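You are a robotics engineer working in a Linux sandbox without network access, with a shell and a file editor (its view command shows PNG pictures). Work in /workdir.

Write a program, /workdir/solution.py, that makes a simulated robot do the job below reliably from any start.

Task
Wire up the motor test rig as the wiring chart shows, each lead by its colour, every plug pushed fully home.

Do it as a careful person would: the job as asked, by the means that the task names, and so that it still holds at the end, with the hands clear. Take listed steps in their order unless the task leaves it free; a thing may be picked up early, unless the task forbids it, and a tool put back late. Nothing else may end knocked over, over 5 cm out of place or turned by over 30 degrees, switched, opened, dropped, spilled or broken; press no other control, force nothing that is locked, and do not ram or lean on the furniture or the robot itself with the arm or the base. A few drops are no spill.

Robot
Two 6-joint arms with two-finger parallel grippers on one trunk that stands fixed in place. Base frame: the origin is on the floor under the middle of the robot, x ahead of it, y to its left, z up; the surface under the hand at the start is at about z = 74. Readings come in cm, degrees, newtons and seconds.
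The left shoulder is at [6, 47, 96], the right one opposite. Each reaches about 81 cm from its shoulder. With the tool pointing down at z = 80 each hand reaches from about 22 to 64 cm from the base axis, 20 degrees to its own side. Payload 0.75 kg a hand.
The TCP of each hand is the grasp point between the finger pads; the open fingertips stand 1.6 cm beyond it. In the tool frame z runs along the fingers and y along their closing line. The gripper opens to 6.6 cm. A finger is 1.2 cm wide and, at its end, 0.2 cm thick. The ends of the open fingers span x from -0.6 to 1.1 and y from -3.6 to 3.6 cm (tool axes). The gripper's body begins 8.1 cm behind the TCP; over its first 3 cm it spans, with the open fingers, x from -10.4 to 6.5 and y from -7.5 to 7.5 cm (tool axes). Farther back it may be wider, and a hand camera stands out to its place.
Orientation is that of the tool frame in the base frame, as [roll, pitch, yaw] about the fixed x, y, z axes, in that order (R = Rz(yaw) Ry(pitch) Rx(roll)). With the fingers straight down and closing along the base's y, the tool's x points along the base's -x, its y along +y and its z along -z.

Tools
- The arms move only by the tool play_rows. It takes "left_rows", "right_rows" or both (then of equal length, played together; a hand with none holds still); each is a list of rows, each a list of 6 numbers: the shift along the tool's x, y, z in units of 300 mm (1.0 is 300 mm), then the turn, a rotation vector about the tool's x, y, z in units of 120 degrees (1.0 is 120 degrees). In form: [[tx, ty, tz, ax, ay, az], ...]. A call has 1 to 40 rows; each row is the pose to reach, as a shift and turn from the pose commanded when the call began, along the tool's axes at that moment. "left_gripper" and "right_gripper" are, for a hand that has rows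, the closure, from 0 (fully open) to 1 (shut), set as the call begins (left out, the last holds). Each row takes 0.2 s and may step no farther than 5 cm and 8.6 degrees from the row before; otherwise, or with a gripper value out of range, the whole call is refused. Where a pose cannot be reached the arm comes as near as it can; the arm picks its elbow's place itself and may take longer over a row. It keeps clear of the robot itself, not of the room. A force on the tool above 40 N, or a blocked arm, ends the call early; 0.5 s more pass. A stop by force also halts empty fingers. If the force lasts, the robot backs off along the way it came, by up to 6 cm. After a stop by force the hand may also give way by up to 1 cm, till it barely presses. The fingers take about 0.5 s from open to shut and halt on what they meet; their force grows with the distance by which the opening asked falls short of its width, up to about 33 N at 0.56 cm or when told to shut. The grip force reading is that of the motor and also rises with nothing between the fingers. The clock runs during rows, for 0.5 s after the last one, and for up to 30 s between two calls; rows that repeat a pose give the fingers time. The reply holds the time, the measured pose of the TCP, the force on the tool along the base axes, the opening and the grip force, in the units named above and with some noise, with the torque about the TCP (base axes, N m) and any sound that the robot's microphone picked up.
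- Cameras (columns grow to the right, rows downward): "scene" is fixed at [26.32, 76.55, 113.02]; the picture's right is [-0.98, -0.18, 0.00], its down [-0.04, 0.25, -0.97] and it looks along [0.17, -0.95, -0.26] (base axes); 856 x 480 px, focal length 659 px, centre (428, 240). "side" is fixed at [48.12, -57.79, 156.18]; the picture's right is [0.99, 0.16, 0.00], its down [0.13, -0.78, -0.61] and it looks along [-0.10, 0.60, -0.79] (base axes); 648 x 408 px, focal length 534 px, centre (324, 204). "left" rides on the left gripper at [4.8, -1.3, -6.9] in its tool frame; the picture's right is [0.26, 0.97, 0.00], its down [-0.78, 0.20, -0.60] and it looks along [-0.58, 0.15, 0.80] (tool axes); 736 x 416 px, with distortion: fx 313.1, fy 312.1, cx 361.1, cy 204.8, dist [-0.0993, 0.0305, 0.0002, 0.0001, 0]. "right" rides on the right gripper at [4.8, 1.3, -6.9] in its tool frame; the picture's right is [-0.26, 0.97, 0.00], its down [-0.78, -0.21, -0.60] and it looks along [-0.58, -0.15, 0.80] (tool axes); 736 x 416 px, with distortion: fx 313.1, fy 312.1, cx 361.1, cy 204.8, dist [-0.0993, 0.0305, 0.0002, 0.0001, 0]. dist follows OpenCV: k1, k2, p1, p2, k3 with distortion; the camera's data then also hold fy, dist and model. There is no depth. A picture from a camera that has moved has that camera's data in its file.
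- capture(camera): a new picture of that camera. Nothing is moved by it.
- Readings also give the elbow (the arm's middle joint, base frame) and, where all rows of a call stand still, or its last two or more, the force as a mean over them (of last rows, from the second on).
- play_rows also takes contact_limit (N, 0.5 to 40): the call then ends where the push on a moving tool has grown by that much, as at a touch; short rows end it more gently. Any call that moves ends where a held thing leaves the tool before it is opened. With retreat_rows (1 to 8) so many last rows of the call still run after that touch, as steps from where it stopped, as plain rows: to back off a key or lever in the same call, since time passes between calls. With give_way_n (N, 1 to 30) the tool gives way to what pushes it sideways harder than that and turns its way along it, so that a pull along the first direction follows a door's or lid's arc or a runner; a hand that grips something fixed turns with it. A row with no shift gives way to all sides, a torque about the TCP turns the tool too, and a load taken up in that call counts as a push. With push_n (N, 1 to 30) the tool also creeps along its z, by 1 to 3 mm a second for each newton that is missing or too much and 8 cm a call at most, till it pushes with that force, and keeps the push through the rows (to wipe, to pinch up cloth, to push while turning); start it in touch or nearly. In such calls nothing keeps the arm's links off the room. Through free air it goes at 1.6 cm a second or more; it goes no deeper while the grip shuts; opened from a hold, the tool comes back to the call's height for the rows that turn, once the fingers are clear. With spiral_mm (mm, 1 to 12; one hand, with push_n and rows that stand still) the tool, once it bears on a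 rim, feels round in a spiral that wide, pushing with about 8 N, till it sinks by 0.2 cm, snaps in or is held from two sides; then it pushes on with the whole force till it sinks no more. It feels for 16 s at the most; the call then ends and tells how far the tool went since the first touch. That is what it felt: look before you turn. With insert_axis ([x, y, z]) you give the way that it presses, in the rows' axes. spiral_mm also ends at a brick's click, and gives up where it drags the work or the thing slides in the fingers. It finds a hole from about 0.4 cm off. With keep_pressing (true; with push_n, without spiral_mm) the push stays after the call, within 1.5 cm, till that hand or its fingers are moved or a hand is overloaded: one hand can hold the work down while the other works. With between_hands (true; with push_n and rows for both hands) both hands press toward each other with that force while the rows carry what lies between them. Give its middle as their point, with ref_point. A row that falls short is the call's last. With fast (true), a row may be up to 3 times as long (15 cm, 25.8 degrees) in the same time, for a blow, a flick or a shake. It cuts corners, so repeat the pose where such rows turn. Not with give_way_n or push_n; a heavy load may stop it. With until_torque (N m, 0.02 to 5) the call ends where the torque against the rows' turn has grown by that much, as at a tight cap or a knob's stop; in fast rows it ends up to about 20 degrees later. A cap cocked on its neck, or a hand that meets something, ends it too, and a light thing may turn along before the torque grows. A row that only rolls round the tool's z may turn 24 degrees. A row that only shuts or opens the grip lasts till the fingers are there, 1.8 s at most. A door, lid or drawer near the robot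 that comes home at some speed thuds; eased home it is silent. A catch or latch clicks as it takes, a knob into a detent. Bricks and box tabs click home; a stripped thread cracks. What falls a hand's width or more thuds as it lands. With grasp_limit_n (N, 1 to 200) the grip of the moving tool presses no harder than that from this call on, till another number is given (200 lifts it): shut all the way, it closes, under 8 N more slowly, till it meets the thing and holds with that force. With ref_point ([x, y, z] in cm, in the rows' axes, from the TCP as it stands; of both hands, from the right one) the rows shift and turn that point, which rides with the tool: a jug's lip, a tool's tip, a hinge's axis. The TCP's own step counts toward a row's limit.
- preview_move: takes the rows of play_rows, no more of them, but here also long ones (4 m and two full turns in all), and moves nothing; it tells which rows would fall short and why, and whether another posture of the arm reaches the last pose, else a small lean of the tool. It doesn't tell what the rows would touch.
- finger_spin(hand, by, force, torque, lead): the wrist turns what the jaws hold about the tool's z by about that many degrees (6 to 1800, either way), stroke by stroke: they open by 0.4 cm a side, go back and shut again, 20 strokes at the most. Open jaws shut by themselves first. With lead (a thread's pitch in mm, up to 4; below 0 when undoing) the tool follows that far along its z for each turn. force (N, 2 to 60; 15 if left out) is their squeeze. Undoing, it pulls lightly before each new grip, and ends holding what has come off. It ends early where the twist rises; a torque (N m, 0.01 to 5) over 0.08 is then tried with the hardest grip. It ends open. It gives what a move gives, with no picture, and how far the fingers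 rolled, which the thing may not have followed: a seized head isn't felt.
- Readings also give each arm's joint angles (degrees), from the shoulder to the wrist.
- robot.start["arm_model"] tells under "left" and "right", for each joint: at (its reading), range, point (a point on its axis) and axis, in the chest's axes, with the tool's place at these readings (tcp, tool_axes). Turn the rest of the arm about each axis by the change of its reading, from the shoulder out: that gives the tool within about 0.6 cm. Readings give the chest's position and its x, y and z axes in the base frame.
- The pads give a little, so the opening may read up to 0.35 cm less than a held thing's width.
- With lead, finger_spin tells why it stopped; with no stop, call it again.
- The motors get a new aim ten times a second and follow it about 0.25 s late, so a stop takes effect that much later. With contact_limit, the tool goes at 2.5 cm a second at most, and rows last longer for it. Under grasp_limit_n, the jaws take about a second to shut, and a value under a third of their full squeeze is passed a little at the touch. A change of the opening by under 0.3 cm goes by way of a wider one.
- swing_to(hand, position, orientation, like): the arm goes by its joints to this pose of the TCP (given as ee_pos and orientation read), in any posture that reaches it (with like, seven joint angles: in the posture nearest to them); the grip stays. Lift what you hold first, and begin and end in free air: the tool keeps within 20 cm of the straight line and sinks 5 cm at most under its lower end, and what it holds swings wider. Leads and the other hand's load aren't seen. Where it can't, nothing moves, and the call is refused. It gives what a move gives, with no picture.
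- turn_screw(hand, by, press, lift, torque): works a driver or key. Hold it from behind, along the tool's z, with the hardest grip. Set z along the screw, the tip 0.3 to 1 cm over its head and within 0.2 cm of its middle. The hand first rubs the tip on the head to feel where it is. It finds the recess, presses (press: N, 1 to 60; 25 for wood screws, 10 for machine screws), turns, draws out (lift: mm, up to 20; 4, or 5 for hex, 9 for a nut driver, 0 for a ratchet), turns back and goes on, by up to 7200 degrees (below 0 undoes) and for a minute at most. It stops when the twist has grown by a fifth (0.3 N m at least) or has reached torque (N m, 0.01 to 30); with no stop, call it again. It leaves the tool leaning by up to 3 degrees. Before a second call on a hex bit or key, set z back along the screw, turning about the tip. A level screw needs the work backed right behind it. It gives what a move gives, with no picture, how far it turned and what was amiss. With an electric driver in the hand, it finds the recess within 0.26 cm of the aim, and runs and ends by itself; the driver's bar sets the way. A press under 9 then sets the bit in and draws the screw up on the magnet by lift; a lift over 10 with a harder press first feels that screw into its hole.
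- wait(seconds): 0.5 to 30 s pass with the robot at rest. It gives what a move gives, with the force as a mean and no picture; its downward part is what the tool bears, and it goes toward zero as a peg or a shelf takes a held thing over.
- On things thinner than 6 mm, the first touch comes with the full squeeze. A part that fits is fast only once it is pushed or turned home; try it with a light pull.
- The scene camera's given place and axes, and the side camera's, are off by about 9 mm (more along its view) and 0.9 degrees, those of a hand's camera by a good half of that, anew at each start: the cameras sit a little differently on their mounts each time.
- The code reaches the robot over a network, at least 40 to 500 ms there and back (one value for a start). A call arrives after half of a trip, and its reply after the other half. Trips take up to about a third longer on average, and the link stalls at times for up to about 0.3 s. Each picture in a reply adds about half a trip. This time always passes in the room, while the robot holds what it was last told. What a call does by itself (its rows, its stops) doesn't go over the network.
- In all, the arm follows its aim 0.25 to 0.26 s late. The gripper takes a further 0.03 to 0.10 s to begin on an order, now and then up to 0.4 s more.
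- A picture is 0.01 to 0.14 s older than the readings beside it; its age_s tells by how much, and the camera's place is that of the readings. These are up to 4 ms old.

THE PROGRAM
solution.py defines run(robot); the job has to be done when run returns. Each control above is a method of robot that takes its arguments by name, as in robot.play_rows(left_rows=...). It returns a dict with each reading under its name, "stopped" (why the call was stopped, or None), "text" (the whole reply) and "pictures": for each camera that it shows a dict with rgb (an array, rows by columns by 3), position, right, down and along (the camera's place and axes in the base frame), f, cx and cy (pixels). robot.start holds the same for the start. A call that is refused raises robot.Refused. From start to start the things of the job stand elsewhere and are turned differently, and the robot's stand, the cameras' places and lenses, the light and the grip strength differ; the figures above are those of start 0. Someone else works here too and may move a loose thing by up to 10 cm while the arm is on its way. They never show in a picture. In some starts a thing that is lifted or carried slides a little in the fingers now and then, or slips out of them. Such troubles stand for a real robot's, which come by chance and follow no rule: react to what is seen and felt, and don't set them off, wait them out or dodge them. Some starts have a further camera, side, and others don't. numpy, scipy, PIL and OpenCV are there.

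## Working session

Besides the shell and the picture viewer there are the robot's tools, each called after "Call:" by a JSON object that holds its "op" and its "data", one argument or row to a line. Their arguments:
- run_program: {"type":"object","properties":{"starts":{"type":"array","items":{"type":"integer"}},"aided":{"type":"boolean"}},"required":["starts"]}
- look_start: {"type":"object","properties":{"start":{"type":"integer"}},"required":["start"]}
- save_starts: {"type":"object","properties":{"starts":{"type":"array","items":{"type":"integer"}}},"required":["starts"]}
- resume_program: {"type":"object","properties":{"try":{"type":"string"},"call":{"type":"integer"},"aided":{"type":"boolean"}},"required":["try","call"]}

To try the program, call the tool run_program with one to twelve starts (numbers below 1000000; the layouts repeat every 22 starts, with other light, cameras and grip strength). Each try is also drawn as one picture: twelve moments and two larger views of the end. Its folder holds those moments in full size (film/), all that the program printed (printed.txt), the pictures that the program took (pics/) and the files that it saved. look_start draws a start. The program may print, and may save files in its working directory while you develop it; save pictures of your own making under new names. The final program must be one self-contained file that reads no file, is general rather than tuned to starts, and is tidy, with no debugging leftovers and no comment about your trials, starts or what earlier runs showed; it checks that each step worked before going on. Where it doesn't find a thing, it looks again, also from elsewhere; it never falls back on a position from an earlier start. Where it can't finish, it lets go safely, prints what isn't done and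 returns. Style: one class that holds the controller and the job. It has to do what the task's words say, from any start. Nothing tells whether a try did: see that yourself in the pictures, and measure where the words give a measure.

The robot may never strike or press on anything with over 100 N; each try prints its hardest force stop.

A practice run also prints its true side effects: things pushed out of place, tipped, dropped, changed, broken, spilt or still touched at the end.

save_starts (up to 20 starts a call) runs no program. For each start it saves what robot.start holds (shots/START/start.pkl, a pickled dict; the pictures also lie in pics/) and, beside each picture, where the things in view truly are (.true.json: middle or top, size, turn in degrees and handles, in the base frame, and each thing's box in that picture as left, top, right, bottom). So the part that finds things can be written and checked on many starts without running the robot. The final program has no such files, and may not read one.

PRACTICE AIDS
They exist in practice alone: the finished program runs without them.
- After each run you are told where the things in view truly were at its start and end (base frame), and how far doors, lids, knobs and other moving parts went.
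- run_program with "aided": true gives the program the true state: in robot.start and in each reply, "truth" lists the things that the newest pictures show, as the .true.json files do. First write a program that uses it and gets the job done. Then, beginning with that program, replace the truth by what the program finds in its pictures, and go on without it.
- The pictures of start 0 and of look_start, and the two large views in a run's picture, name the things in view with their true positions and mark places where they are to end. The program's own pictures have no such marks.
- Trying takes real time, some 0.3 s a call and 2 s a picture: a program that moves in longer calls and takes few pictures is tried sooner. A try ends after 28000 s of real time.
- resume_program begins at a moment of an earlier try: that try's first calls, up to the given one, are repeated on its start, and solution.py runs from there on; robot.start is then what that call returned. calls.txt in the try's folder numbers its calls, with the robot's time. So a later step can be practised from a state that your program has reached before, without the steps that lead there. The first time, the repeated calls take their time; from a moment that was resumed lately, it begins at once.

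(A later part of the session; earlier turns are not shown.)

```bash
cd /workdir; cat dev/p1_geometry.py dev/p2_plugs.py
```

```text
"""Wire up the motor test rig as its wiring chart shows.

Lengths are in cm and joint angles in degrees. The rig frame has its origin in the middle of the
board's top, x toward the instruments, y to the left and z up. A plug's frame has its origin in
the middle of the barrel and x along the pin.
"""
from itertools import product
from types import SimpleNamespace

import cv2
import numpy as np
from numpy.linalg import inv, norm
from scipy.optimize import linear_sum_assignment
from scipy.spatial.transform import Rotation

# The rig's dimensions.
FACE_X, SOCKET_Z, SOCKET_R = 6.5, 3.9, 0.84
SOCKETS = {"supply -": 30.1, "supply +": 24.5, "ammeter IN": 13.9, "ammeter OUT": 8.7,
           "motor +": 0.0, "motor -": -4.8, "motor S+": -9.6, "motor S-": -14.4,
           "voltmeter +": -23.6, "voltmeter -": -28.8}
FACES = [(27.3, 7.11, 10.5, True), (11.3, 5.36, 10.5, True),  # middle, half width, top, display
         (-7.2, 9.62, 6.7, False), (-26.2, 5.36, 10.5, True)]
BOARD_FRONT, BOARD_SIDE, BOARD_HEIGHT = -16.5, 37.7, 1.4

# The plug's dimensions, along its x axis.
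BARREL_R, BARREL_HALF, FRONT_BEVEL, REAR_BEVEL = 0.585, 1.34, 0.03, 0.18
SLEEVE_END, SLEEVE_R, PIN_END, TIP_R = -2.14, (0.26, 0.39), 3.11, 0.185
PIN_TIP = np.array([PIN_END, 0, 0])

# The robot's dimensions.
HANDS = ("left", "right")
SIDE = {"left": 1, "right": -1}
SHOULDER = {"left": np.array([6.0, 47.0, 96.0]), "right": np.array([6.0, -47.0, 96.0])}
UPPER_ARM, FOREARM, HAND_LENGTH = 30.594, 30.0, 20.0
FULL_OPENING = 6.6
FINGER_END = np.array([[-0.10, 0, 1.42], [0.88, 0, 1.42], [0.88, 0.18, 1.42], [-0.10, 0.18, 1.42]])
FINGER_ROOT = np.array([[-1.5, 0.38, -2.5], [1.67, 0.38, -2.5], [1.67, 1.91, -2.5], [-1.5, 1.91, -2.5]])


# ---------------------------------------------------------------------------------- geometry

def turn(axis, degrees):
    """Rotation about the x (0), y (1) or z (2) axis; the angle may be an array."""
    angle = np.radians(degrees)
    i, j = (axis + 1) % 3, (axis + 2) % 3
    rot = np.zeros(np.shape(angle) + (3, 3))
    rot[..., axis, axis] = 1
    rot[..., i, i] = rot[..., j, j] = np.cos(angle)
    rot[..., j, i], rot[..., i, j] = np.sin(angle), -np.sin(angle)
    return rot


def frame(rot=np.eye(3), at=(0, 0, 0)):
    pose = np.zeros(np.broadcast_shapes(np.shape(rot)[:-2], np.shape(at)[:-1]) + (4, 4))
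    pose[..., :3, :3], pose[..., :3, 3], pose[..., 3, 3] = rot, at, 1
    return pose


def shift(x=0.0, y=0.0, z=0.0):
    return frame(at=(x, y, z))


def carry(pose, points):
    """Points of a frame in its parent; many poses give one cloud each."""
    at = pose[:3, 3] if pose.ndim == 2 else pose[..., None, :3, 3]
    return points @ np.swapaxes(pose[..., :3, :3], -1, -2) + at


def unit(vectors):
    return vectors / (norm(vectors, axis=-1, keepdims=True) + 1e-12)


def twist_to_pose(twist):
    return frame(Rotation.from_rotvec(twist[..., 3:]).as_matrix(), twist[..., :3])


def pose_to_twist(pose):
    return np.r_[pose[:3, 3], Rotation.from_matrix(pose[:3, :3]).as_rotvec()]


def adjoint(pose):
    """Matrix that takes a twist from the axes of the pose to those of its parent."""
    rot, at = pose[:3, :3], pose[:3, 3]
    return np.block([[rot, np.cross(at, rot.T).T], [np.zeros((3, 3)), rot]])


def spread(cm, degrees):
    """Covariance of a twist with these standard deviations."""
    return np.diag(np.r_[np.ones(3) * cm, np.radians(np.ones(3) * degrees)] ** 2)


def tool_rotation(yaw, pitch, roll=0.0):
    """Fingers down, tipped forward by pitch, rolled about the heading, heading at yaw."""
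    return turn(2, yaw) @ turn(0, roll) @ turn(1, -np.asarray(pitch)) @ np.diag([-1.0, 1.0, -1.0])


def links(hand, joints):
    """Frames of the upper arm, the forearm, the rolled forearm and the hand.

    The joints are the arm's heading, the upper arm's dip, the elbow's bend and the wrist's three.
    """
    heading, dip, bend, roll, pitch, spin = np.moveaxis(joints, -1, 0)
    upper = frame(turn(2, heading) @ turn(1, dip), SHOULDER[hand])
    fore = upper @ frame(turn(1, bend), (UPPER_ARM, 0, 0))
    rolled = fore @ frame(turn(0, roll), (FOREARM, 0, 0))
    return upper, fore, rolled, rolled @ frame(turn(1, pitch) @ turn(0, spin))


def forward(hand, joints):
    """Tool poses in the base frame for one or many sets of joints."""
    return links(hand, joints)[-1] @ frame(turn(1, 90), (HAND_LENGTH, 0, 0))


def joint_twists(hand, joints):
    """The twist, in the base frame, that a degree of each joint gives."""
    upper, fore, rolled, wrist = links(hand, joints)
    axes = np.array([(0, 0, 1), upper[:3, 1], upper[:3, 1], fore[:3, 0], rolled[:3, 1], wrist[:3, 0]])
    pivots = np.array([link[:3, 3] for link in (upper, upper, fore, wrist, wrist, wrist)])
    return np.radians(np.c_[np.cross(pivots, axes), axes].T)


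def inverse(hand, pose):
    """Joints for one or many tool poses; beyond its reach the arm comes out straight."""
    wrist = pose[..., :3, 3] - HAND_LENGTH * pose[..., :3, 2] - SHOULDER[hand]
    x, y, z = np.moveaxis(wrist, -1, 0)
    cosine = (x * x + y * y + z * z - UPPER_ARM ** 2 - FOREARM ** 2) / (2 * UPPER_ARM * FOREARM)
    bend = np.arccos(np.clip(cosine, -1, 1))
    dip = -np.arctan2(z, np.hypot(x, y)) - np.arctan2(FOREARM * np.sin(bend),
                                                      UPPER_ARM + FOREARM * np.cos(bend))
    heading = np.arctan2(y, x)
    fore = turn(2, np.degrees(heading)) @ turn(1, np.degrees(dip + bend))
    rest = np.swapaxes(fore, -1, -2) @ pose[..., :3, :3] @ turn(1, -90)
    return np.degrees(np.stack([heading, dip, bend, np.arctan2(rest[..., 1, 0], -rest[..., 2, 0]),
                                np.arccos(np.clip(rest[..., 0, 0], -1, 1)),
                                np.arctan2(rest[..., 0, 1], rest[..., 0, 2])], -1))


def nominal_mount(hand):
    """Pose of a hand's camera in the tool frame, as built."""
    side = SIDE[hand]
    rot = [[0.2559 * side, -0.7758, -0.5768], [0.9667, 0.2053 * side, 0.1528 * side], [0, -0.5967, 0.8025]]
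    return frame(Rotation.from_matrix(rot).as_matrix(), (4.775, -1.265 * side, -6.975))


# ------------------------------------------------------------------------------ shape models
# An outline is an array of samples: a point, the edge's direction, and the way to its light side.

def straight_edge(start, end, light, count):
    start, end = np.array(start, float), np.array(end, float)
    return [(start + (end - start) * t, unit(end - start), light)
            for t in (np.arange(count) + 0.5) / count]


def rig_outline():
    samples = []

    def rectangle(left, right, bottom, top, inward):
        across, up = round((left - right) / 0.6), round((top - bottom) / 0.6)
        for y, sign in ((left, -inward), (right, inward)):
            samples.extend(straight_edge((FACE_X, y, bottom + 0.2), (FACE_X, y, top - 0.2), (0, sign, 0), up))
        for z, sign in ((bottom, inward), (top, -inward)):
            samples.extend(straight_edge((FACE_X, left - 0.2, z), (FACE_X, right + 0.2, z), (0, 0, sign), across))

    for middle, half, top, has_display in FACES:
        rectangle(middle + half, middle - half, SOCKET_Z - 3.64, top, 1)
        if has_display:
            rectangle(middle + half - 0.79, middle + half - 6.42, SOCKET_Z + 3.47, SOCKET_Z + 5.71, 1)
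    for y, angle in product(SOCKETS.values(), np.arange(24) * np.pi / 12):
        out = np.array([0, np.cos(angle), np.sin(angle)])
        samples.append(((FACE_X, y, SOCKET_Z) + SOCKET_R * out, (0, -out[2], out[1]), out))
    return np.array(samples, float)


def finger_points(points, opening, side):
    """Points of one finger, given with y outward from its tip, in the tool frame."""
    return (np.asarray(points) + (0, opening / 2, 0)) * (1, side, 1)


def finger_outline(hand, opening):
    samples = []
    for side in (1, -1):
        end, root = finger_points(FINGER_END, opening, side), finger_points(FINGER_ROOT, opening, side)
        far = side == SIDE[hand]
        samples += straight_edge(end[2], root[2], (1, side, 0), 18)[2:-2]
        if far or opening > 2.8:
            samples += straight_edge(end[0], root[0], (-1, 0, 0), 24)[2:-2]
        if far or opening > 5:
            samples += straight_edge(end[0], end[1], (0, 0, 1), 10)[1:-1]
    return np.array(samples, float)


def finger_solids(opening):
    """Point clouds whose convex hulls cover the fingers: a wedge and a knuckle for each."""
    wedge = FINGER_END + (FINGER_ROOT - FINGER_END) * np.linspace(0, 1.35, 8)[:, None, None]
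    angle, out = np.meshgrid(np.linspace(0, 2 * np.pi, 48), np.linspace(0, 1, 6))
    z = -4.99 + 1.53 * np.sin(angle)
    knuckle = np.stack([0.09 + 2.6 * np.cos(angle), 0.6 + 2.2 * out - 0.095 * (1 - out) * (z + 4), z], -1)
    return [finger_points(solid.reshape(-1, 3), opening, side) for side in (1, -1) for solid in (wedge, knuckle)]


def plug_outline(poses):
    """Silhouettes of plugs, each in its own frame, for one or many poses in a camera.

    The samples come part by part: each side of the barrel and of the sleeve, then the rims.
    """
    eye = inv(poses)[..., None, :3, 3]
    along = np.array([1.0, 0, 0])
    toward = unit(eye * (0, 1, 1))
    across = np.cross(along, toward)
    flank = np.r_[np.linspace(-1.15, 1.2, 8), -1.8, -1.92, -2.04][:, None]
    radius = np.where(flank < -BARREL_HALF, np.interp(flank, (SLEEVE_END, -BARREL_HALF), SLEEVE_R), BARREL_R)
    parts = []
    for sign in (1, -1):
        points = flank * along + sign * radius * across
        parts.append((points, points * 0 + along, points * 0 + sign * across))
    for sign, bevel, angles in ((1, FRONT_BEVEL, np.linspace(20, 160, 8)), (-1, REAR_BEVEL, (18, 28, 38, 46, 134, 142, 152, 162))):
        end, arc = sign * (BARREL_HALF - bevel), np.radians(angles)[:, None]
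        radial = np.cos(arc) * across - np.sin(arc) * toward * np.sign(sign * (eye[..., :1] - end))
        points, tangent = end * along + (BARREL_R - bevel) * radial, np.cross(along, radial)
        outward = unit(np.cross(tangent, points - eye))
        outward *= sign * np.sign(outward[..., :1])
        parts.append((points + bevel * outward, tangent, outward))
    return np.concatenate([np.stack(part, -2) for part in parts], -3)


def pin_outline(pose):
    """Silhouette of a plug's pin, whose tip is taken as a ball, for a pose in a camera."""
    middle = np.array([PIN_END - TIP_R - 0.04, 0, 0])
    sight = unit(inv(pose)[:3, 3] - middle)
    across = unit(np.cross((1, 0, 0), sight))
    arc = np.radians(np.linspace(10, 170, 7))[:, None]
    outward = np.cos(arc) * across + np.sin(arc) * np.cross(sight, across)
    return np.stack([middle + TIP_R * outward, np.cross(sight, outward), outward], 1)


def plug_solid(rear=SLEEVE_END):
    """Point cloud whose convex hull covers a plug."""
    angle = np.arange(12) * np.pi / 6
    rings = [(rear, SLEEVE_R[0]), (-BARREL_HALF, BARREL_R), (BARREL_HALF, BARREL_R)]
    return np.vstack([np.c_[angle * 0 + x, r * np.cos(angle), r * np.sin(angle)] for x, r in rings])


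# ----------------------------------------------------------------------------------- pictures

def make_view(picture):
    colour = cv2.GaussianBlur(picture["rgb"].astype("f4"), (0, 0), 0.6)
    grey = colour.mean(2)
    return SimpleNamespace(
        colour=colour, grey=grey, signal=grey, ceiling=0.25, hidden=np.zeros(colour.shape[:2], "u1"),
        size=np.array(colour.shape[1::-1]), centre=np.array([picture["cx"], picture["cy"]]),
        focal=np.array([picture["f"], picture.get("fy", picture["f"])]),
        distortion=np.array(picture.get("dist", np.zeros(5)), float))


def project(view, points):
    """Pixels of points that are given in the camera's frame."""
    flat = points[..., :2] / np.maximum(points[..., 2:], 0.3)
    r2 = (flat * flat).sum(-1, keepdims=True)
    flat = flat * (1 + view.distortion[0] * r2 + view.distortion[1] * r2 * r2)
    return np.clip(flat * view.focal + view.centre, -3000, 3000)


def sight_line(view, pixel):
    """Direction, in the camera's frame, in which a pixel looks."""
    distorted = flat = (np.asarray(pixel) - view.centre) / view.focal
    for _ in range(8):
        r2 = flat @ flat
        flat = distorted / (1 + view.distortion[0] * r2 + view.distortion[1] * r2 * r2)
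    return unit(np.r_[flat, 1])


def sample(image, pixels, outside=0, method=cv2.INTER_LINEAR):
    grid = pixels.reshape(len(pixels), -1, 2).astype("f4")
    values = cv2.remap(image, grid[..., 0], grid[..., 1], method, borderValue=outside)
    return values.reshape(pixels.shape[:-1] + image.shape[2:])


def visible(view, pixels):
    inside = ((pixels > 1) & (pixels < view.size - 2)).all(-1)
    return inside & (sample(view.hidden, pixels, 1, cv2.INTER_NEAREST) == 0)


def cover(view, solids, margin):
    """Mask of the convex solids, which are point clouds in the camera's frame."""
    mask = np.zeros_like(view.hidden)
    for points in solids:
        points = points[points[:, 2] > 0.3]
        if len(points) > 2:
            cv2.fillConvexPoly(mask, cv2.convexHull((project(view, points) * 16).astype("i4")), 1, shift=4)
    return cv2.dilate(mask, cv2.getStructuringElement(cv2.MORPH_ELLIPSE, (2 * margin + 1,) * 2))


def project_outline(view, pose, outline):
    """Pixels and normals of an outline at a pose in the camera, and which samples are usable."""
    points = carry(pose, outline[:, 0])
    pixels = project(view, points)
    along, light = (project(view, points + 0.02 * outline[:, k] @ pose[:3, :3].T) - pixels for k in (1, 2))
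    normals = unit(along)[:, ::-1] * (-1, 1)
    width = (light * normals).sum(1) / 0.02
    usable = (points[:, 2] > 2) & (norm(points[:, :2], axis=1) < 1.8 * points[:, 2]) & (np.abs(width) > 2.5)
    return pixels, normals * np.sign(width)[:, None], usable


def edge_slopes(view, pose, points, normals):
    """How far each edge sample moves along its normal with a twist of the object."""
    placed = carry(pose, points)
    steps = project(view, placed[:, None] + 0.01 * pose[:3, :3].T) - project(view, placed)[:, None]
    slopes = (steps * normals[:, None]).sum(2) / 0.01
    return np.c_[slopes, np.cross(points, slopes)]


def find_edges(view, pixels, normals, reach):
    """Distance along each normal to the best edge within reach, and whether there is one."""
    steps = np.arange(-reach - 2, reach + 2.01, 0.5)
    sideways = normals[:, None, None, ::-1] * (-1, 1) * np.array([-1.2, 0, 1.2])[:, None]
    grid = pixels[:, None, None] + normals[:, None, None] * steps[:, None, None] + sideways
    grey = sample(view.grey, grid).mean(2)
    slope = np.gradient(sample(view.signal, grid).mean(2), axis=1)
    slope = norm(slope, axis=2) if slope.ndim == 3 else slope
    free = visible(view, grid).all(2)
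    inner, contrast = slope[:, 4:-4], 2 * slope[:, 4:-4] / (grey[:, 4:-4] + 20)
    peak = (inner >= slope[:, 3:-5]) & (inner > slope[:, 5:-3]) & (contrast > 0.03)
    peak &= free[:, 2:-6] & free[:, 4:-4] & free[:, 6:-2]
    score = peak * np.minimum(contrast, view.ceiling) * np.exp(-0.5 * (steps[4:-4] / reach) ** 2)
    best = score.argmax(1) + 4
    before, top, after = (slope[np.arange(len(best)), best + k] for k in (-1, 0, 1))
    fraction = 0.25 * (before - after) / np.minimum(before - 2 * top + after, -1e-6)
    return steps[best] + fraction, score.max(1) > 0


def fit_outline(view, outline, prior, covariance, reaches, start=None):
    """Pose of an object in the camera that lays its outline on the picture's edges.

    The outline may be a function of the pose. Twists are taken in the object's own axes.
    """
    pose, stiffness = prior if start is None else start, inv(covariance)
    for reach in reaches:
        samples = outline(pose) if callable(outline) else outline
        pixels, normals, usable = project_outline(view, pose, samples)
        seen = np.flatnonzero(usable & visible(view, pixels))
        if len(seen) < 4:
            return SimpleNamespace(pose=prior, information=np.zeros((6, 6)), matched=0, share=0.0)
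        errors, found = find_edges(view, pixels[seen], normals[seen], reach)
        used, errors = seen[found], errors[found]
        slopes = edge_slopes(view, pose, samples[used, 0], normals[used])
        pull, step, scale = stiffness @ pose_to_twist(inv(pose) @ prior), np.zeros(6), reach / 4
        for _ in range(6):
            weights = (1 + ((errors - slopes @ step) / scale) ** 2) ** -2 / (1.5 * scale) ** 2
            information = slopes.T @ (slopes * weights[:, None])
            step = np.linalg.solve(stiffness + information, pull + slopes.T @ (weights * errors))
        pose = pose @ twist_to_pose(step)
    matched = int((np.abs(errors - slopes @ step) < 0.8).sum())
    return SimpleNamespace(pose=pose, information=information, matched=matched, share=matched / len(seen))


def slide_outline(view, outline, poses, reach):
    """Slide the outline over the picture from each pose; the best places, as poses, first."""
    reach = int(reach)
    slopes = [np.clip(cv2.Sobel(np.log(view.grey + 20), -1, k, 1 - k) / 8, -0.15, 0.15) for k in (1, 0)]
    slopes = [np.pad(cv2.GaussianBlur(s * (view.hidden == 0), (0, 0), 1.5), 2 * reach) for s in slopes]
    places = []
    for pose in poses:
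        pixels, normals, usable = project_outline(view, pose, outline)
        usable &= ((pixels > 1 - reach) & (pixels < view.size + reach - 1)).all(1)
        if not usable.any():
            continue
        score = np.zeros((2 * reach + 1,) * 2, "f4")
        for (x, y), (nx, ny) in zip(np.round(pixels[usable]).astype(int) + reach, normals[usable].astype("f4")):
            window = np.s_[y:y + 2 * reach + 1, x:x + 2 * reach + 1]
            score += nx * slopes[0][window] + ny * slopes[1][window]
        y, x = np.unravel_index(score.argmax(), score.shape)
        middle = np.clip(pixels[usable].mean(0), 0.2 * view.size, 0.8 * view.size)
        swing = np.cross(sight_line(view, middle), sight_line(view, middle + (x - reach, y - reach)))
        places.append((score.max(), twist_to_pose(np.r_[0, 0, 0, swing]) @ pose))
    return [pose for _, pose in sorted(places, key=lambda place: -place[0])]


def search_outline(view, outline, prior, doubt):
    """Fit an outline near where it is expected, searching as widely as the doubt asks."""
    pixels, normals, usable = project_outline(view, prior, outline)
    usable &= visible(view, pixels)
    if usable.sum() < 8:
        return SimpleNamespace(pose=prior, information=np.zeros((6, 6)), matched=0, share=0.0)
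    slopes = edge_slopes(view, prior, outline[usable, 0], normals[usable])
    sigma = np.sqrt(np.percentile((slopes @ doubt * slopes).sum(1), 80))
    starts, reaches = [prior], (6, 4, 3, 2, 2)
    if sigma > 2.5:
        draws = np.random.default_rng(0).multivariate_normal(np.zeros(6), doubt, int(min(sigma, 24)))
        starts += slide_outline(view, outline, [prior, *(prior @ twist_to_pose(draws))], min(3 * sigma + 4, 60))[:3]
        reaches = (10, 8) + reaches
    return max((fit_outline(view, outline, prior, doubt, reaches, start) for start in starts),
               key=lambda fit: fit.matched)


RIG_OUTLINE = rig_outline()
from p1_geometry import *

# Colours of the leads against the board's grey.
TINTS = {"black": (0.35, 0.35, 0.35), "red": (1.27, 0.45, 0.42), "yellow": (1.48, 1.2, 0.36),
         "green": (0.4, 0.96, 0.55), "blue": (0.4, 0.64, 1.14)}


def in_sight(view, points):
    """Pixels of points in the camera's frame, and which of them the picture shows."""
    pixels = project(view, points)
    ahead = (points[..., 2] > 2) & (norm(points[..., :2], axis=-1) < 1.8 * points[..., 2])
    return pixels, ahead & visible(view, pixels)


def board_grid(step, height):
    x, y = np.meshgrid(np.arange(BOARD_FRONT - 1, FACE_X + 0.5, step), np.arange(-BOARD_SIDE, BOARD_SIDE, step))
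    return np.stack([x, y, x * 0 + height], -1)


def board_colour(view, otherwise):
    """The board's colour in a picture, if enough of it shows."""
    pixels, seen = in_sight(view, carry(view.rig, board_grid(0.7, 0)))
    return np.median(sample(view.colour, pixels)[seen], 0) if seen.sum() > 40 else otherwise


def chroma(colours):
    level = colours.mean(-1, keepdims=True)
    return (colours - level) / (level + 0.15)


def likeness(colours, name):
    """How much colours, given against the board's, look like a lead's: about 1 on it, 0 off it."""
    found = chroma(colours)
    if name == "black":
        return np.clip(-np.log(colours.mean(-1) + 0.05), 0, np.maximum(2.6 - 12 * norm(found, axis=-1), 0.35))
    wanted = chroma(np.array(TINTS[name], "f4"))
    along = found @ wanted / (wanted @ wanted)
    return np.clip(along - norm(found / norm(wanted) - along[..., None] * unit(wanted), axis=-1), 0, 1)


def tinted(view, name):
    """The view with one lead's colour as its only dark thing."""
    like = likeness(view.colour / view.white, name).astype("f4")
    return SimpleNamespace(**{**vars(view), "like": like, "signal": -100 * like, "grey": like * 0 + 80})


def plug_scores(view, poses, reach=0.13, least_seen=0.7):
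    """How well a tinted view shows a plug at each pose in the camera, up to 1.

    Pairs of points, just within and just outside the silhouette, are compared part by part.
    """
    points, _, outward = np.moveaxis(plug_outline(poses), -2, 0)
    step = outward * np.maximum(reach, 1.3 * poses[:, 2, 3] / view.focal[0])[:, None, None]
    pin = np.broadcast_to(np.linspace((2.1, 0, 0), (2.9, 0, 0), 6), (len(poses), 6, 3))
    inner, outer = np.concatenate([points - step, -0.8 * pin], 1), np.concatenate([points + step, pin], 1)
    (inner, inner_seen), (outer, outer_seen) = (in_sight(view, carry(poses, p)) for p in (inner, outer))
    seen = inner_seen & outer_seen
    contrast = np.clip((sample(view.like, inner) - sample(view.like, outer)) / 0.45, -1, 1) * seen
    mean = contrast.sum(1) / np.maximum(seen.sum(1), least_seen * seen.shape[1])
    starts = [0, 8, 11, 19, 22, 30, 38]
    parts = (np.add.reduceat(contrast, starts, 1) + 2 * mean[:, None]) / (np.add.reduceat(seen, starts, 1) + 2)
    return (mean + parts.min(1)) / 2


def climb(scores, pose, cm, degrees, rounds=4):
    """The pose near a given one that scores best, by drawing ever closer around the best draws."""
    random, wide = np.random.default_rng(0), np.sqrt(np.diag(spread(cm, degrees)))
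    mean, sigma = np.zeros(6), wide
    for _ in range(rounds):
        twists = mean + sigma * random.standard_normal((250, 6))
        best = twists[np.argsort(-scores(pose @ twist_to_pose(twists)))[:12]]
        mean, sigma = best.mean(0), 1.2 * best.std(0) + 0.04 * wide
    return pose @ twist_to_pose(mean)


def grid(*axes):
    return np.array(list(product(*axes)), float).T


def thick_places(view):
    """Places and bearings at which something as thick as a barrel lies on the board of a tinted view."""
    plane = board_grid(0.2, BARREL_R)
    pixels, seen = in_sight(view, carry(view.rig, plane))
    like = np.where(seen, np.minimum(sample(view.like, pixels), 1), 0.3).astype("f4")
    x, y = np.meshgrid(*[np.arange(-12, 13) * 0.2] * 2)
    bearings, responses = np.arange(0, 180, 15), []
    for angle in np.radians(bearings):
        along, across = x * np.cos(angle) + y * np.sin(angle), y * np.cos(angle) - x * np.sin(angle)
        bands = [(np.abs(along) < 1.2) & (np.abs(across - offset) < 0.27) for offset in (-1.3, -0.3, 0.3, 1.3)]
        means = [cv2.filter2D(like, -1, (band / band.sum()).astype("f4")) for band in bands]
        responses.append(np.minimum(means[1] - means[0], means[2] - means[3]))
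    thick, sight = np.max(responses, 0), inv(view.rig)[:3, 3] - plane
    peaks = seen & (thick > 0.15) & (thick == cv2.dilate(thick, np.ones((11, 11))))
    peaks &= (norm(sight, axis=-1) < 42) & (unit(sight)[..., 2] > 0.33)
    places = np.c_[plane[peaks][:, :2], bearings[np.argmax(responses, 0)[peaks]]]
    return places[np.argsort(-thick[peaks])[:8]]


def fit_lying(view, pose):
    """The lying plug that a tinted view shows best near a pose; poses are in the rig frame."""
    pose = view.rig @ pose
    for cm, degrees, reach in (((0.6, 0.25, 0), 16, 0.18), ((0.25, 0.08, 0), 6, 0.08)):
        pose = climb(lambda poses: plug_scores(view, poses, reach), pose, cm, (0, 0, degrees), 3)
    return SimpleNamespace(pose=inv(view.rig) @ pose, score=plug_scores(view, pose[None])[0],
                           whole=in_sight(view, carry(pose, plug_solid()))[1].mean() > 0.9)


def find_plugs(view, name):
    """Plugs of a colour that lie on the board, best first."""
    view = tinted(view, name)
    plugs = [fit_lying(view, lying(x, y, bearing + flip))
             for (x, y, bearing), flip in product(thick_places(view), (0, 180))]
    plugs = [plug for plug in plugs if BOARD_FRONT < plug.pose[0, 3] < FACE_X - BARREL_R]
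    plugs.sort(key=lambda plug: -plug.score)
    return [plug for k, plug in enumerate(plugs) if all(apart(plug.pose, other.pose) > 2 for other in plugs[:k])]


def fit_edges(view, outline, pose, cm, degrees):
    """Fit a plug's outline to edges of any colour."""
    view = SimpleNamespace(**{**vars(view), "signal": view.colour, "ceiling": 0.5})
    return fit_outline(view, outline, pose, spread(cm, degrees), (4, 3, 3, 2, 2))


def find_held(view, name, expected):
    """Pose in the camera, and score, of a gripped plug that may have slid from where it is expected."""
    def outline(pose):
        return np.vstack([plug_outline(pose), pin_outline(pose)])

    tint, pose = tinted(view, name), expected
    for cm, degrees, reach in (((0.45, 0, 0.25), 10, 0.15), ((0.2, 0.02, 0.1), 4, 0.06)):
        pose = climb(lambda poses: plug_scores(tint, poses, reach, 0.35), pose, cm, (0, degrees, 0))
    still = fit_edges(view, outline, expected, (0.13, 0.04, 0.13), (0.01, 2, 0.5))
    slid = fit_edges(view, outline, pose, (0.3, 0.04, 0.3), (0.01, 6, 0.5))
    fit = slid if slid.share > still.share + 0.13 else still
    return fit.pose, (fit.share + plug_scores(tint, fit.pose[None], 0.13, 0.35)[0]) / 2


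def find_seated(view, name, socket):
    """Depth of the pin, and score, of the plug that sticks in a socket."""
    tint, pose = tinted(view, name), view.rig @ at_socket(socket, 1.4)
    if name == "black":
        angle = np.arange(12) * np.pi / 6
        ring = (FACE_X, SOCKETS[socket], SOCKET_Z) + SOCKET_R * np.c_[0 * angle, np.cos(angle), np.sin(angle)]
        tint.hidden = view.hidden | cover(view, [carry(view.rig, ring)], 2)
    for cm, degrees, reach in (((0.4, 0.08, 0.01), (0, 0.7, 3), 0.15), ((0.15, 0.04, 0.01), (0, 0.5, 1.5), 0.06)):
        pose = climb(lambda poses: plug_scores(tint, poses, reach, 0.5), pose, cm, degrees)
    fit = fit_edges(view, plug_outline, pose, (0.2, 0.03, 0.015), (0.01, 0.7, 1))
    return pin_depth(inv(view.rig) @ fit.pose), plug_scores(tint, pose[None], 0.13, 0.5)[0]


def room_beside(view, plug):
    """How far from a lying plug's axis the board is free of leads, on its left and on its right."""
    widths = np.arange(0.85, 2.3, 0.05)
    side, out, along = np.meshgrid((1, -1), widths, (-0.7, -0.3, 0.1, 0.5), indexing="ij")
    pixels, seen = in_sight(view, carry(view.rig @ plug, np.stack([along, side * out, 0 * out], -1)))
    colours = sample(view.colour, pixels) / view.white
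    taken = seen & np.any([likeness(colours, name) > (0.75 if name == "black" else 0.5) for name in TINTS], 0)
    return np.where(taken.any(2), widths, widths[-1]).min(1)


def pin_depth(pose):
    return pose[0, 3] + PIN_END - FACE_X


def at_socket(socket, depth, roll=0.0):
    """Pose of a plug whose pin is that deep in a socket (in front of it, below 0)."""
    at = np.multiply.outer(depth, (1, 0, 0)) + (FACE_X - PIN_END, SOCKETS[socket], SOCKET_Z)
    return frame(turn(0, roll), at)


def lying(x, y, yaw):
    return frame(turn(2, yaw), (x, y, BARREL_R))


def heading(pose):
    return np.degrees(np.arctan2(pose[1, 0], pose[0, 0]))


def apart(pose, other):
    return norm(pose[:3, 3] - other[:3, 3])


def alike(pose, other):
    return apart(pose, other) < 1.5 and pose[:3, 0] @ other[:3, 0] > np.cos(np.radians(20))
```

```bash
cd /workdir; cat dev/p3_chart.py dev/p3_reach.py dev/p4_class.py
```

```text
from p2_plugs import *

# The chart's sheet: its terminals, in the order of the sockets, and the boxes drawn around them.
TERMINALS = (19.73, 15.91, 8.73, 5.25, -0.64, -3.89, -7.18, -10.43, -16.63, -20.15)
TERMINAL_R, BOX_TOP, BOX_BOTTOM = 0.83, 7.26, -1.89
BOXES = ((22.87, 12.70), (10.85, 3.02), (1.29, -12.32), (-14.55, -22.30))
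CHART_AT, CHART_LEAN = np.array([23.0, -6.0, 29.0]), 15
TABLE_Z = 74.0


def yellow_patches(view, camera):
    """Sight lines to the largest yellow patches, in the frame that the camera's pose is given in."""
    free = view.colour[view.hidden == 0]
    white = np.median(free[free.mean(1) >= np.median(free.mean(1))], 0)
    mask = ((likeness(view.colour / white, "yellow") > 0.5) & (view.hidden == 0)).astype("u1")
    mask = cv2.morphologyEx(cv2.morphologyEx(mask, cv2.MORPH_OPEN, np.ones((5, 5))), cv2.MORPH_CLOSE, np.ones((15, 15)))
    _, _, stats, middles = cv2.connectedComponentsWithStats(mask)
    order = 1 + np.argsort(-stats[1:, cv2.CC_STAT_AREA])[:3]
    return [camera[:3, :3] @ sight_line(view, middles[k]) for k in order if stats[k, cv2.CC_STAT_AREA] > 300]


def rig_guesses(view, camera):
    """Poses of the rig, in the base frame, that would put the ammeter's face on a yellow patch."""
    middle, _, top, _ = FACES[1]
    face = np.array([FACE_X, middle, top / 2])
    drop = TABLE_Z + BOARD_HEIGHT + face[2] - camera[2, 3]
    return [frame(at=camera[:3, 3] + line * drop / line[2] - face)
            for line in yellow_patches(view, camera) if line[2] < -0.2]


def chart_outline():
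    samples = []
    for y, angle in product(TERMINALS, np.radians(np.linspace(-45, 225, 10))):
        out = np.array([0, np.cos(angle), np.sin(angle)])
        samples.append(((0, y, 0) + TERMINAL_R * out, (0, -out[2], out[1]), out))
    for left, right in BOXES[1:]:
        for y, sign in ((left, 1), (right, -1)):
            samples += straight_edge((0, y, BOX_BOTTOM + 0.6), (0, y, BOX_TOP - 0.6), (0, sign, 0), 14)
        for z, sign in ((BOX_TOP, 1), (BOX_BOTTOM, -1)):
            samples += straight_edge((0, left - 0.6, z), (0, right + 0.6, z), (0, 0, sign), 14)
    return np.array(samples, float)


def chart_colours(view):
    """The sockets that the chart joins with each colour, or None where it is not plainly seen."""
    camera, darkest = inv(view.rig), view.colour.min(2)
    inked = SimpleNamespace(**{**vars(view), "grey": darkest, "signal": darkest})
    fits = []
    for line in yellow_patches(view, camera):
        patch = camera[:3, 3] + line * (CHART_AT[0] - camera[0, 3]) / max(line[0], 0.1)
        if patch[2] > 15:
            sheet = frame(turn(1, CHART_LEAN), patch) @ shift(0, -np.mean(BOXES[1]), -(BOX_TOP + BOX_BOTTOM) / 2)
            fits.append(search_outline(inked, chart_outline(), view.rig @ sheet, spread((3, 2, 2), (1.5, 4, 4))))
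    fit = max(fits, key=lambda fit: fit.matched, default=None)
    if fit is None or fit.matched < 110 or fit.share < 0.6:
        return None
    across, up = grid(*[np.linspace(-0.35, 0.35, 4)] * 2)
    pixels, seen = in_sight(view, carry(fit.pose, np.array([np.c_[0 * up, y + across, up] for y in TERMINALS])))
    gaps = [(0, (a[1] + b[0]) / 2, z) for a, b in zip(BOXES, BOXES[1:]) for z in (-1, 1, 3, 5)]
    paper, paper_seen = in_sight(view, carry(fit.pose, np.array(gaps)))
    if not seen.all() or not paper_seen.any():
        return None
    inks = np.median(sample(view.colour, pixels), 1) / np.median(sample(view.colour, paper)[paper_seen], 0)
    names = list(TINTS) * 2
    likes = np.array([likeness(inks, name) for name in names])
    rows, terminals = linear_sum_assignment(-likes)
    if likes[rows, terminals].min() < 0.45:
        return None
    return {name: [list(SOCKETS)[k] for row, k in zip(rows, terminals) if names[row] == name] for name in TINTS}
from p2_plugs import *

# Boxes, as lowest and highest corner, that the hands keep clear of: instruments, motor, knobs, wall.
OBSTACLES = [((6.5, 19.9, -2), (16, 34.7, 10.8)), ((6.5, 5.6, -2), (16, 17, 10.8)),
             ((6.5, -17.1, -2), (16, 2.7, 6.9)), ((6.5, -31.9, -2), (16, -20.5, 10.8)),
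             ((8.6, -13.5, 0), (14, -2.1, 12.6)), ((5.2, 21.1, 7.6), (7, 26, 9.6)),
             ((5.2, 6.9, 7.6), (7, 8.9, 9.6)), ((5.2, -30.7, 7.6), (7, -28.7, 9.6)),
             ((14, -200, 13), (200, 200, 200))]
STAND = [((-60, -80, 0), (18, 80, 83.3))]  # in the base frame
GRIPPER_BOXES = [((-2.2, -7.5, -10.4), (2.2, 7.5, -7.4)), ((-11.2, -2.3, -13.6), (-3, 2.3, -9)),
                 ((3, -2.4, -9.6), (6.5, 2.4, -6.8)), ((-3.5, -3.5, -23), (3.5, 3.5, -10))]


def box_edges(low, high):
    points = grid(*(np.linspace(a, b, int((b - a) / 2) + 2) for a, b in zip(low, high))).T
    return points[((points == low) | (points == high)).sum(1) >= 2]


def finger_cloud(opening):
    wedge = FINGER_END + (FINGER_ROOT - FINGER_END) * np.linspace(0, 1.35, 7)[:, None, None]
    knuckle = grid((-2.5, 0, 2.7), (0.7, 2.8), (-4.4, -5.5, -7.4)).T
    return np.vstack([finger_points(np.vstack([*wedge, knuckle]), opening, side) for side in (1, -1)])


def box_gap(clouds, boxes):
    """Least distance from each point cloud to the boxes; below 0 inside them."""
    gaps = []
    for low, high in boxes:
        out = np.maximum(low - clouds, clouds - high)
        gaps.append((norm(np.maximum(out, 0), axis=-1) + np.minimum(out.max(-1), 0)).min(-1))
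    return np.min(gaps, 0)


def excess(amount, scale):
    return (np.maximum(amount, 0) / scale) ** 2


def strain(joints):
    """Cost of arm postures: rising toward a straight elbow or wrist, infinite past the limits."""
    _, dip, bend, roll, pitch, spin = np.moveaxis(joints, -1, 0)
    twist = np.maximum(np.abs(roll), np.abs(spin))
    bad = (dip > -7) | (bend < 20) | (bend > 145) | (pitch < 10) | (pitch > 120) | (twist > 168)
    return np.where(bad, np.inf, excess(55 - bend, 15) + excess(38 - bend, 3) + excess(28 - pitch, 8)
                    + excess(18 - pitch, 2) + excess(twist - 150, 8))


def grip(pitch):
    """Pose of the tool in the frame of the plug that it holds, leaning back by pitch."""
    rot = tool_rotation(0, pitch)
    return frame(rot, np.array([-0.15, 0, 0.1]) - rot @ (0.39, 0, 1.0))


def laying_spots():
    x, y, yaw = grid((-12, -8, -4), np.arange(-28, 29, 4), (-40, 0, 40))
    return frame(turn(2, yaw), np.c_[x, y, 0 * x + BARREL_R])


GRIPPER_BODY = np.vstack([box_edges(*box) for box in GRIPPER_BOXES])
from p3_reach import *
from p3_chart import *

# What each joint trails its command by through friction, and the least turn worth reversing for.
JOINT_LAG = np.array([0.14, 1.15, 0.47, 0.18, 0.24, 0.14])
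JOINT_STEP = np.array([0.04, 0.12, 0.15, 0.12, 0.12, 0.2])
JOINT_PLAY = np.array([0.04, 0.04, 0.04, 0.12, 0.12, 0.12])
JOINT_SAG = np.array([0, 0.03, 0, 0, 0, 0])  # degrees for each cm that the wrist stands out
JOINT_STIFFNESS = np.array([4.0, 3.5, 6.0, 1.1, 3.5, 3.0])  # N m a degree

UNKNOWNS = {"rig": np.s_[0:6], ("left", "joints"): np.s_[6:12], ("left", "mount"): np.s_[12:18],
            ("right", "joints"): np.s_[18:24], ("right", "mount"): np.s_[24:30]}
ARM_SIGMA = np.r_[1.0, 0.5, 0.5, 2.5, 2.5, 2.5, 0.35, 0.35, 0.55, np.radians([0.4] * 3)]
# How far off the rig may be: before it is found, after a press on a plug, and after a knock.
RIG_UNKNOWN = spread((4, 4, 1), (0.05, 0.05, 5))
RIG_PRESSED = spread((0.08, 0.04, 0), (0, 0, 0.12))
RIG_KNOCKED = spread((0.8, 0.6, 0), (0, 0, 1.5))

# Places of the hands in the base frame: x, y outward, z, yaw inward and pitch. The first is for resting.
LOOKOUTS = [(28, 36, 105, 46, 44), (27, 20, 104, 20, 40), (28, 42, 104, 15, 40), (27, 8, 104, 35, 30)]
PICK_OPENING, RELEASE_OPENING = 2.5, 2.2
HOME_DEPTH, LEAST_DEPTH = 1.77, 1.52
PLUG_SCORE = 0.6
HOVER, STAND_OFF, OVER_CABLES = 5.0, 3.2, 8.0
GRIP_PITCHES = (21, 27, 33, 39)
RELAY_COST = 12.0
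AIM_OFFSETS = [(0, 0), (0, 0), (0, -0.25), (0, 0.25), (0.25, 0), (-0.25, 0)]
# From the rig's ends inward, so that no plug has to cross a lead that lies on its own cable.
ORDER = ("voltmeter -", "voltmeter +", "motor S-", "motor S+", "supply -", "supply +", "ammeter IN",
         "motor -", "motor +", "ammeter OUT")
ROW_UNITS = np.r_[[30.0] * 3, [np.radians(120)] * 3]


def sag(joints):
    return JOINT_SAG * (UPPER_ARM * np.cos(np.radians(joints[1])) + FOREARM * np.cos(np.radians(joints[1] + joints[2])))


class Wiring:
    """Finds the rig, reads its chart and plugs in the leads, one hand at a time."""

    def __init__(self, robot):
        self.robot = robot
        self.reading = robot.start
        self.command = {hand: self.joints(hand) for hand in HANDS}
        self.way = {hand: np.zeros(6) for hand in HANDS}
        self.resting = set()
        self.rig_guess = np.eye(4)
        self.covariance = np.diag(np.r_[np.full(6, 1e-4), ARM_SIGMA, ARM_SIGMA] ** 2)
        self.errors = np.zeros(len(self.covariance))
        self.prior = self.errors.copy(), inv(self.covariance)
        self.sightings = []
        self.finger_looks = {hand: 0 for hand in HANDS}
        self.blind_looks = 0
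        self.residual = {hand: np.eye(4) for hand in HANDS}
        self.white = {}
        self.chart = {}
        self.plugged = {}
        self.home = set()
        self.loose = {colour: [] for colour in TINTS}
        self.held = None
        self.sounds = ""
        self.focus = np.eye(4)

    # ------------------------------------------------------------------------------ calibration

    def joints(self, hand):
        rot = Rotation.from_euler("xyz", self.reading[f"{hand}_orientation"], degrees=True).as_matrix()
        return inverse(hand, frame(rot, self.reading[f"{hand}_ee_pos"]))

    def opening(self, hand):
        return self.reading[f"{hand}_grip_width"]

    def rig(self):
        return self.rig_guess @ twist_to_pose(self.errors[UNKNOWNS["rig"]])

    def mount(self, hand):
        return nominal_mount(hand) @ twist_to_pose(self.errors[UNKNOWNS[hand, "mount"]])

    def tool_at(self, hand, joints):
        """Where the tool truly is, in the rig frame, at these joint readings."""
        return self.residual[hand] @ inv(self.rig()) @ forward(hand, joints + self.errors[UNKNOWNS[hand, "joints"]])

    def tool(self, hand):
        return self.tool_at(hand, self.joints(hand))

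    def joints_for(self, hand, tool):
        """Joint readings at which the tool truly is at a pose in the rig frame."""
        return inverse(hand, self.rig() @ inv(self.residual[hand]) @ tool) - self.errors[UNKNOWNS[hand, "joints"]]

    def predict(self, hand, joints):
        """Pose of the rig (of the fingers, without joints) in a hand's camera.

        Also gives its slopes against the unknowns and the scatter of single pictures.
        """
        slopes = np.zeros((6, len(self.errors)))
        if joints is None:
            slopes[:, UNKNOWNS[hand, "mount"]] = -adjoint(self.mount(hand))
            return inv(self.mount(hand)), slopes, spread(0.02, 0.15)
        joints, to_rig = joints + self.errors[UNKNOWNS[hand, "joints"]], inv(self.rig())
        tool, twists = to_rig @ forward(hand, joints), adjoint(to_rig) @ joint_twists(hand, joints)
        camera = tool @ self.mount(hand)
        slopes[:, UNKNOWNS["rig"]] = np.eye(6)
        slopes[:, UNKNOWNS[hand, "joints"]] = -twists
        slopes[:, UNKNOWNS[hand, "mount"]] = -adjoint(camera)
        scatter = twists * JOINT_PLAY ** 2 @ twists.T + adjoint(tool) @ spread(0.04, 0.08) @ adjoint(tool).T
        return inv(camera), slopes, scatter

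    def calibrate(self, hand, joints, fit):
        """Add a sighting, and fit the rig's place, the joints' offsets and the cameras' mounts to all."""
        self.sightings.append((hand, joints, fit))
        for tolerance in (200, 40, 20):
            expected, normal = self.prior
            pull = normal @ (expected - self.errors)
            for *seen_from, sighting in self.sightings:
                pose, slopes, scatter = self.predict(*seen_from)
                weight = np.linalg.solve(np.eye(6) + sighting.information @ scatter, sighting.information)
                misfit = pose_to_twist(inv(pose) @ sighting.pose)
                if sighting is not fit or tolerance < 200:
                    weight = weight / (1 + misfit @ weight @ misfit / tolerance)
                normal = normal + slopes.T @ weight @ slopes
                pull = pull + slopes.T @ weight @ misfit
            self.covariance = inv(normal)
            self.errors = self.errors + self.covariance @ pull

    def unsettle(self, doubt):
        """Allow for the rig having slid; the sightings so far go into the prior."""
        rig = UNKNOWNS["rig"]
        self.rig_guess, self.errors[rig] = self.rig(), 0
        self.covariance[rig, rig] += doubt
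        self.prior, self.sightings = (self.errors.copy(), inv(self.covariance)), []

    def match(self, view, hand, joints, outline, doubt=0):
        prior, slopes, scatter = self.predict(hand, joints)
        return search_outline(view, outline, prior, slopes @ self.covariance @ slopes.T + scatter + doubt)

    def learn_mount(self, view, hand):
        fit = self.match(view, hand, None, finger_outline(hand, self.opening(hand)))
        if fit.share > 0.7:
            self.calibrate(hand, None, fit)
            self.finger_looks[hand] += 1

    # ------------------------------------------------------------------------------------ sight

    def capture(self, hand):
        """A new picture of a hand's camera, with the fingers and what they hold masked."""
        view = make_view(self.robot.capture(camera=hand)["pictures"][hand])
        if self.held is None and self.opening(hand) > 2 and self.finger_looks[hand] < 6:
            self.learn_mount(view, hand)
        solids = [carry(inv(self.mount(hand)), solid) for solid in finger_solids(self.opening(hand))]
        view.fingers = {side: cover(view, pair, 2) for side, pair in ((1, solids[:2]), (-1, solids[2:]))}
        view.hidden = view.fingers[1] | view.fingers[-1]
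        return view

    def look(self, hand, view=None):
        """A picture placed against the rig's edges: view.rig is the rig's pose in the camera."""
        view, joints = view or self.capture(hand), self.joints(hand)
        fingers = view.hidden
        plugs = [self.predict(hand, joints)[0] @ at_socket(*seated) for seated in self.plugged.items()]
        plugs += [inv(self.mount(hand)) @ self.held.pose] if self.held else []
        view.hidden = fingers | cover(view, [carry(plug, plug_solid()) for plug in plugs], 3)
        fit = self.match(view, hand, joints, RIG_OUTLINE)
        if fit.share < 0.6:
            wider = self.match(view, hand, joints, RIG_OUTLINE, RIG_KNOCKED)
            if wider.share > 0.7 and wider.matched > max(1.4 * fit.matched, 40):
                self.unsettle(RIG_KNOCKED)
                fit = wider
        view.hidden, view.matched = fingers, fit.matched if fit.share > 0.5 and fit.matched >= 25 else 0
        self.blind_looks = 0 if view.matched else self.blind_looks + 1
        if view.matched:
            self.calibrate(hand, joints, fit)
        expected = self.predict(hand, joints)[0]
        view.rig = fit.pose if view.matched else expected
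        self.residual[hand] = inv(view.rig) @ expected
        self.white[hand] = view.white = board_colour(view, self.white.get(hand))
        return view

    def look_at(self, target, distance, yaw, pitch, hands=HANDS, opening=FULL_OPENING):
        """Look at a point from about that far and that way, in the half of the picture that is free."""
        turns, tips, nearer = grid(np.arange(-75, 76, 15), np.arange(-15, 16, 5), (1.0, 0.85, 1.15))
        rot = tool_rotation(yaw + turns, pitch + tips)
        options = []
        for hand in hands:
            aim = carry(nominal_mount(hand), np.outer(distance * nearer, unit(np.array([0, -0.3, 1]))))
            tools = frame(rot, target - np.einsum("nij,nj->ni", rot, aim))
            costs = self.cost(hand, tools, opening, 3.5) + excess(5 - tools[:, 2, 3], 1)
            costs += (turns / 25) ** 2 + (tips / 8) ** 2 + ((nearer - 1) / 0.15) ** 2
            options.append((costs.min() + (hand in self.resting), hand, tools[costs.argmin()]))
        cost, hand, tool = min(options, key=lambda option: option[0])
        if not np.isfinite(cost):
            return None
        self.travel(hand, tool, opening)
        return self.look(hand)

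    # ----------------------------------------------------------------------------------- motion

    def clearance(self, tools, opening):
        """Least gap between the gripper, at each of these poses, and its surroundings."""
        boxes = OBSTACLES + [((2.5, SOCKETS[socket] - 0.6, 3.3), (7, SOCKETS[socket] + 0.6, 4.5))
                             for socket in self.plugged]
        body, fingers = carry(tools, GRIPPER_BODY), carry(tools, finger_cloud(opening))
        return np.min([box_gap(body, boxes) - 0.5, box_gap(carry(self.rig(), body), STAND) - 0.5,
                       box_gap(fingers, boxes), box_gap(carry(self.rig(), fingers), STAND),
                       body[..., 2].min(-1) - 1.8], 0)

    def cost(self, hand, tools, opening, room=1.0):
        """How unfit tool poses are, by the arm's posture and by the room around the gripper."""
        costs = strain(self.joints_for(hand, tools))
        reachable = np.isfinite(costs)
        gaps = self.clearance(tools[reachable], opening) / room
        costs[reachable] += np.where(gaps < 0.25, np.inf, excess(1 - gaps, 0.5))
        return costs

    def paced(self, hand, path, pace):
        """Joint waypoints cut into steps of at most pace cm and a like turn."""
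        steps = []
        for start, end in zip([self.joints(hand)] + path, path):
            poses = forward(hand, np.linspace(start, end, 7))
            twists = np.array([pose_to_twist(step) for step in inv(poses[:-1]) @ poses[1:]])
            size = 6 * max(norm(twists[:, :3], axis=1).max() / pace,
                           np.degrees(norm(twists[:, 3:], axis=1).max()) / min(3 * pace, 6.0))
            count = int(max(size, np.abs(end - start).max() / 10)) + 1
            steps += list(np.linspace(start, end, count + 1)[1:])
        return steps

    def lead(self, hand, steps):
        """Commands that make the joints, which trail by their friction, pass through the steps."""
        at, way, commands = self.joints(hand), self.way[hand], []
        lag = self.command[hand] - at + sag(at)
        for joints in steps:
            new_way = np.where(np.abs(joints - at) > JOINT_STEP, np.sign(joints - at), way)
            lag, way = lag + (new_way - way) * JOINT_LAG, new_way
            at = np.where((joints - at) * way > 0, joints, at)
            commands.append(at + lag - sag(at))
        self.way[hand] = way
        return commands

    def play(self, hand, commands, opening=None):
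        """Send joint commands as rows; raises where the arm is stopped or the held plug is lost."""
        self.resting.discard(hand)
        options = {} if opening is None else {f"{hand}_gripper": float(1 - opening / FULL_OPENING)}
        rows = list(self.bridged(hand, commands))
        for first in range(0, len(rows), 40):
            steps = inv(forward(hand, self.command[hand])) @ forward(hand, np.array(rows[first:first + 40]))
            options[f"{hand}_rows"] = [(pose_to_twist(step) / ROW_UNITS).tolist() for step in steps]
            self.reading = self.robot.play_rows(**options)
            self.command[hand] = rows[first:first + 40][-1]
            self.sounds += str(self.reading.get("heard") or "")
            if self.held and self.opening(hand) < 0.6:
                self.held = None
                problem = "the plug slipped out of the fingers"
            else:
                problem = self.reading["stopped"]
            if self.reading["stopped"]:
                self.command[hand], self.way[hand] = self.joints(hand), np.zeros(6)
            if problem:
                raise RuntimeError(problem)

    def bridged(self, hand, commands):
        """The commands, with rows put in where one would step too far."""
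        for start, end in zip([self.command[hand]] + commands, commands):
            step = pose_to_twist(inv(forward(hand, start)) @ forward(hand, end))
            count = int(max(norm(step[:3]) / 4.7, np.degrees(norm(step[3:])) / 8.0)) + 1
            yield from np.linspace(start, end, count + 1)[1:]

    def move(self, hand, path, pace, opening=None):
        commands = self.lead(hand, self.paced(hand, path, pace))
        self.play(hand, commands + commands[-1:], opening)

    def glide(self, hand, tool, pace=0.6, opening=None):
        self.move(hand, [self.joints_for(hand, tool)], pace, opening)

    def travel(self, hand, tool, opening=None):
        """Go to a far pose by the lowest way that keeps clear, after sending the other hand to rest."""
        for other in set(HANDS) - {hand} - self.resting:
            self.rest(other)
        self.follow_route(hand, tool, opening)

    def follow_route(self, hand, goal, opening=None):
        self.check_command(hand)
        path = self.route(hand, goal, max(opening or 0, self.opening(hand)))
        self.move(hand, path, 2.5 if self.held else 3.5, opening)

    def check_command(self, hand):
        """The robot resets its aim after a hard touch; a free arm that is far off its command shows that."""
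        joints = self.joints(hand)
        expected = joints + self.way[hand] * JOINT_LAG - sag(joints)
        gap = pose_to_twist(inv(forward(hand, expected)) @ forward(hand, self.command[hand]))
        if norm(gap[:3]) > 2 or norm(gap[3:]) > np.radians(2.5):
            self.command[hand] = expected

    def route(self, hand, goal, opening):
        ends, options = [self.tool(hand), goal], []
        rises = [max(OVER_CABLES + 1 - tool[2, 3], 0) * (norm((ends[0] - goal)[:2, 3]) > 4) for tool in ends]
        for back, up in ((0, 0), (0, 2), (2, 4), (5, 7), (8, 12)):
            for lifts in ((1, 0), (0, 1), (1, 1)):
                vias = [shift(-back * lift, 0, rise + up * lift) @ tool
                        for tool, rise, lift in zip(ends, rises, lifts) if rise + up * lift > 1]
                path = [self.joints_for(hand, tool) for tool in vias + [goal]]
                fit = np.isfinite([strain(joints) for joints in path[:-1]]).all()
                options.append((max(self.crowding(hand, path, opening), 0.2) + 10 * (not fit), path))
                if options[-1][0] <= 0.2:
                    return path
        return min(options, key=lambda option: option[0])[1]

    def crowding(self, hand, path, opening):
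        """By how much a path comes nearer to anything than it should; near its ends it may come close."""
        legs = [np.linspace(start, end, 12) for start, end in zip([self.joints(hand)] + path, path)]
        tools = self.tool_at(hand, np.vstack(legs))
        gaps = np.minimum(self.clearance(tools, opening), carry(tools, finger_cloud(opening))[..., 2].min(1) - 1)
        if self.held:
            gaps = np.minimum(gaps, box_gap(carry(tools @ self.held.pose, PIN_TIP[None]), OBSTACLES) - 1)
        gone = np.r_[0, np.cumsum(norm(np.diff(tools[:, :3, 3], axis=0), axis=1))]
        wanted = np.minimum(2.5, np.minimum(gaps[0] + 0.3 * gone, gaps[-1] + 0.3 * (gone[-1] - gone)))
        return (wanted - gaps).max()

    def lookout(self, hand, number):
        x, y, z, yaw, pitch = LOOKOUTS[number]
        return frame(tool_rotation(-SIDE[hand] * yaw, pitch), (x, SIDE[hand] * y, z))

    def rest(self, hand):
        self.follow_route(hand, self.tool_at(hand, inverse(hand, self.lookout(hand, 0))))
        self.resting.add(hand)

    def set_fingers(self, hand, opening):
        self.play(hand, [self.command[hand]] * 3, opening)

    # ---------------------------------------------------------------------------- getting ready

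    def find_rig(self):
        """Find the rig by the ammeter's yellow face, from one lookout after another."""
        self.unsettle(RIG_UNKNOWN)
        for number in range(len(LOOKOUTS)):
            for hand in HANDS:
                self.move(hand, [inverse(hand, self.lookout(hand, number))], 3.5)
                view, joints = self.capture(hand), self.joints(hand)
                camera, fits = forward(hand, joints) @ self.mount(hand), []
                for self.rig_guess in rig_guesses(view, camera):
                    fit = self.match(view, hand, joints, RIG_OUTLINE)
                    fits.append((fit.matched * (fit.share > 0.6), self.rig_guess))
                matched, self.rig_guess = max(fits, key=lambda fit: fit[0], default=(0, self.rig_guess))
                if matched > 150 and self.look(hand, view).matched:
                    return
                self.move(hand, [inverse(hand, self.lookout(hand, 0))], 3.5)
        raise RuntimeError("the rig was not found")

    def learn_arm(self, hand):
        """Look at the rig from several postures, nearer each time, to learn how the arm truly stands."""
        side, good = SIDE[hand], 0
        for y, distance, yaw, pitch in ((14, 36, -25, 25), (12, 28, 0, 10), (20, 22, 10, 25), (4, 22, -55, 25),
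                                        (14, 30, -10, 20), (20, 30, -30, 15), (8, 26, -30, 20)):
            view = self.look_at((2, side * y, 0), distance, side * yaw, pitch, [hand])
            good += view is not None and view.matched > 80
            if good == 4:
                return
        raise RuntimeError(f"the {hand} camera does not make out the rig")
```

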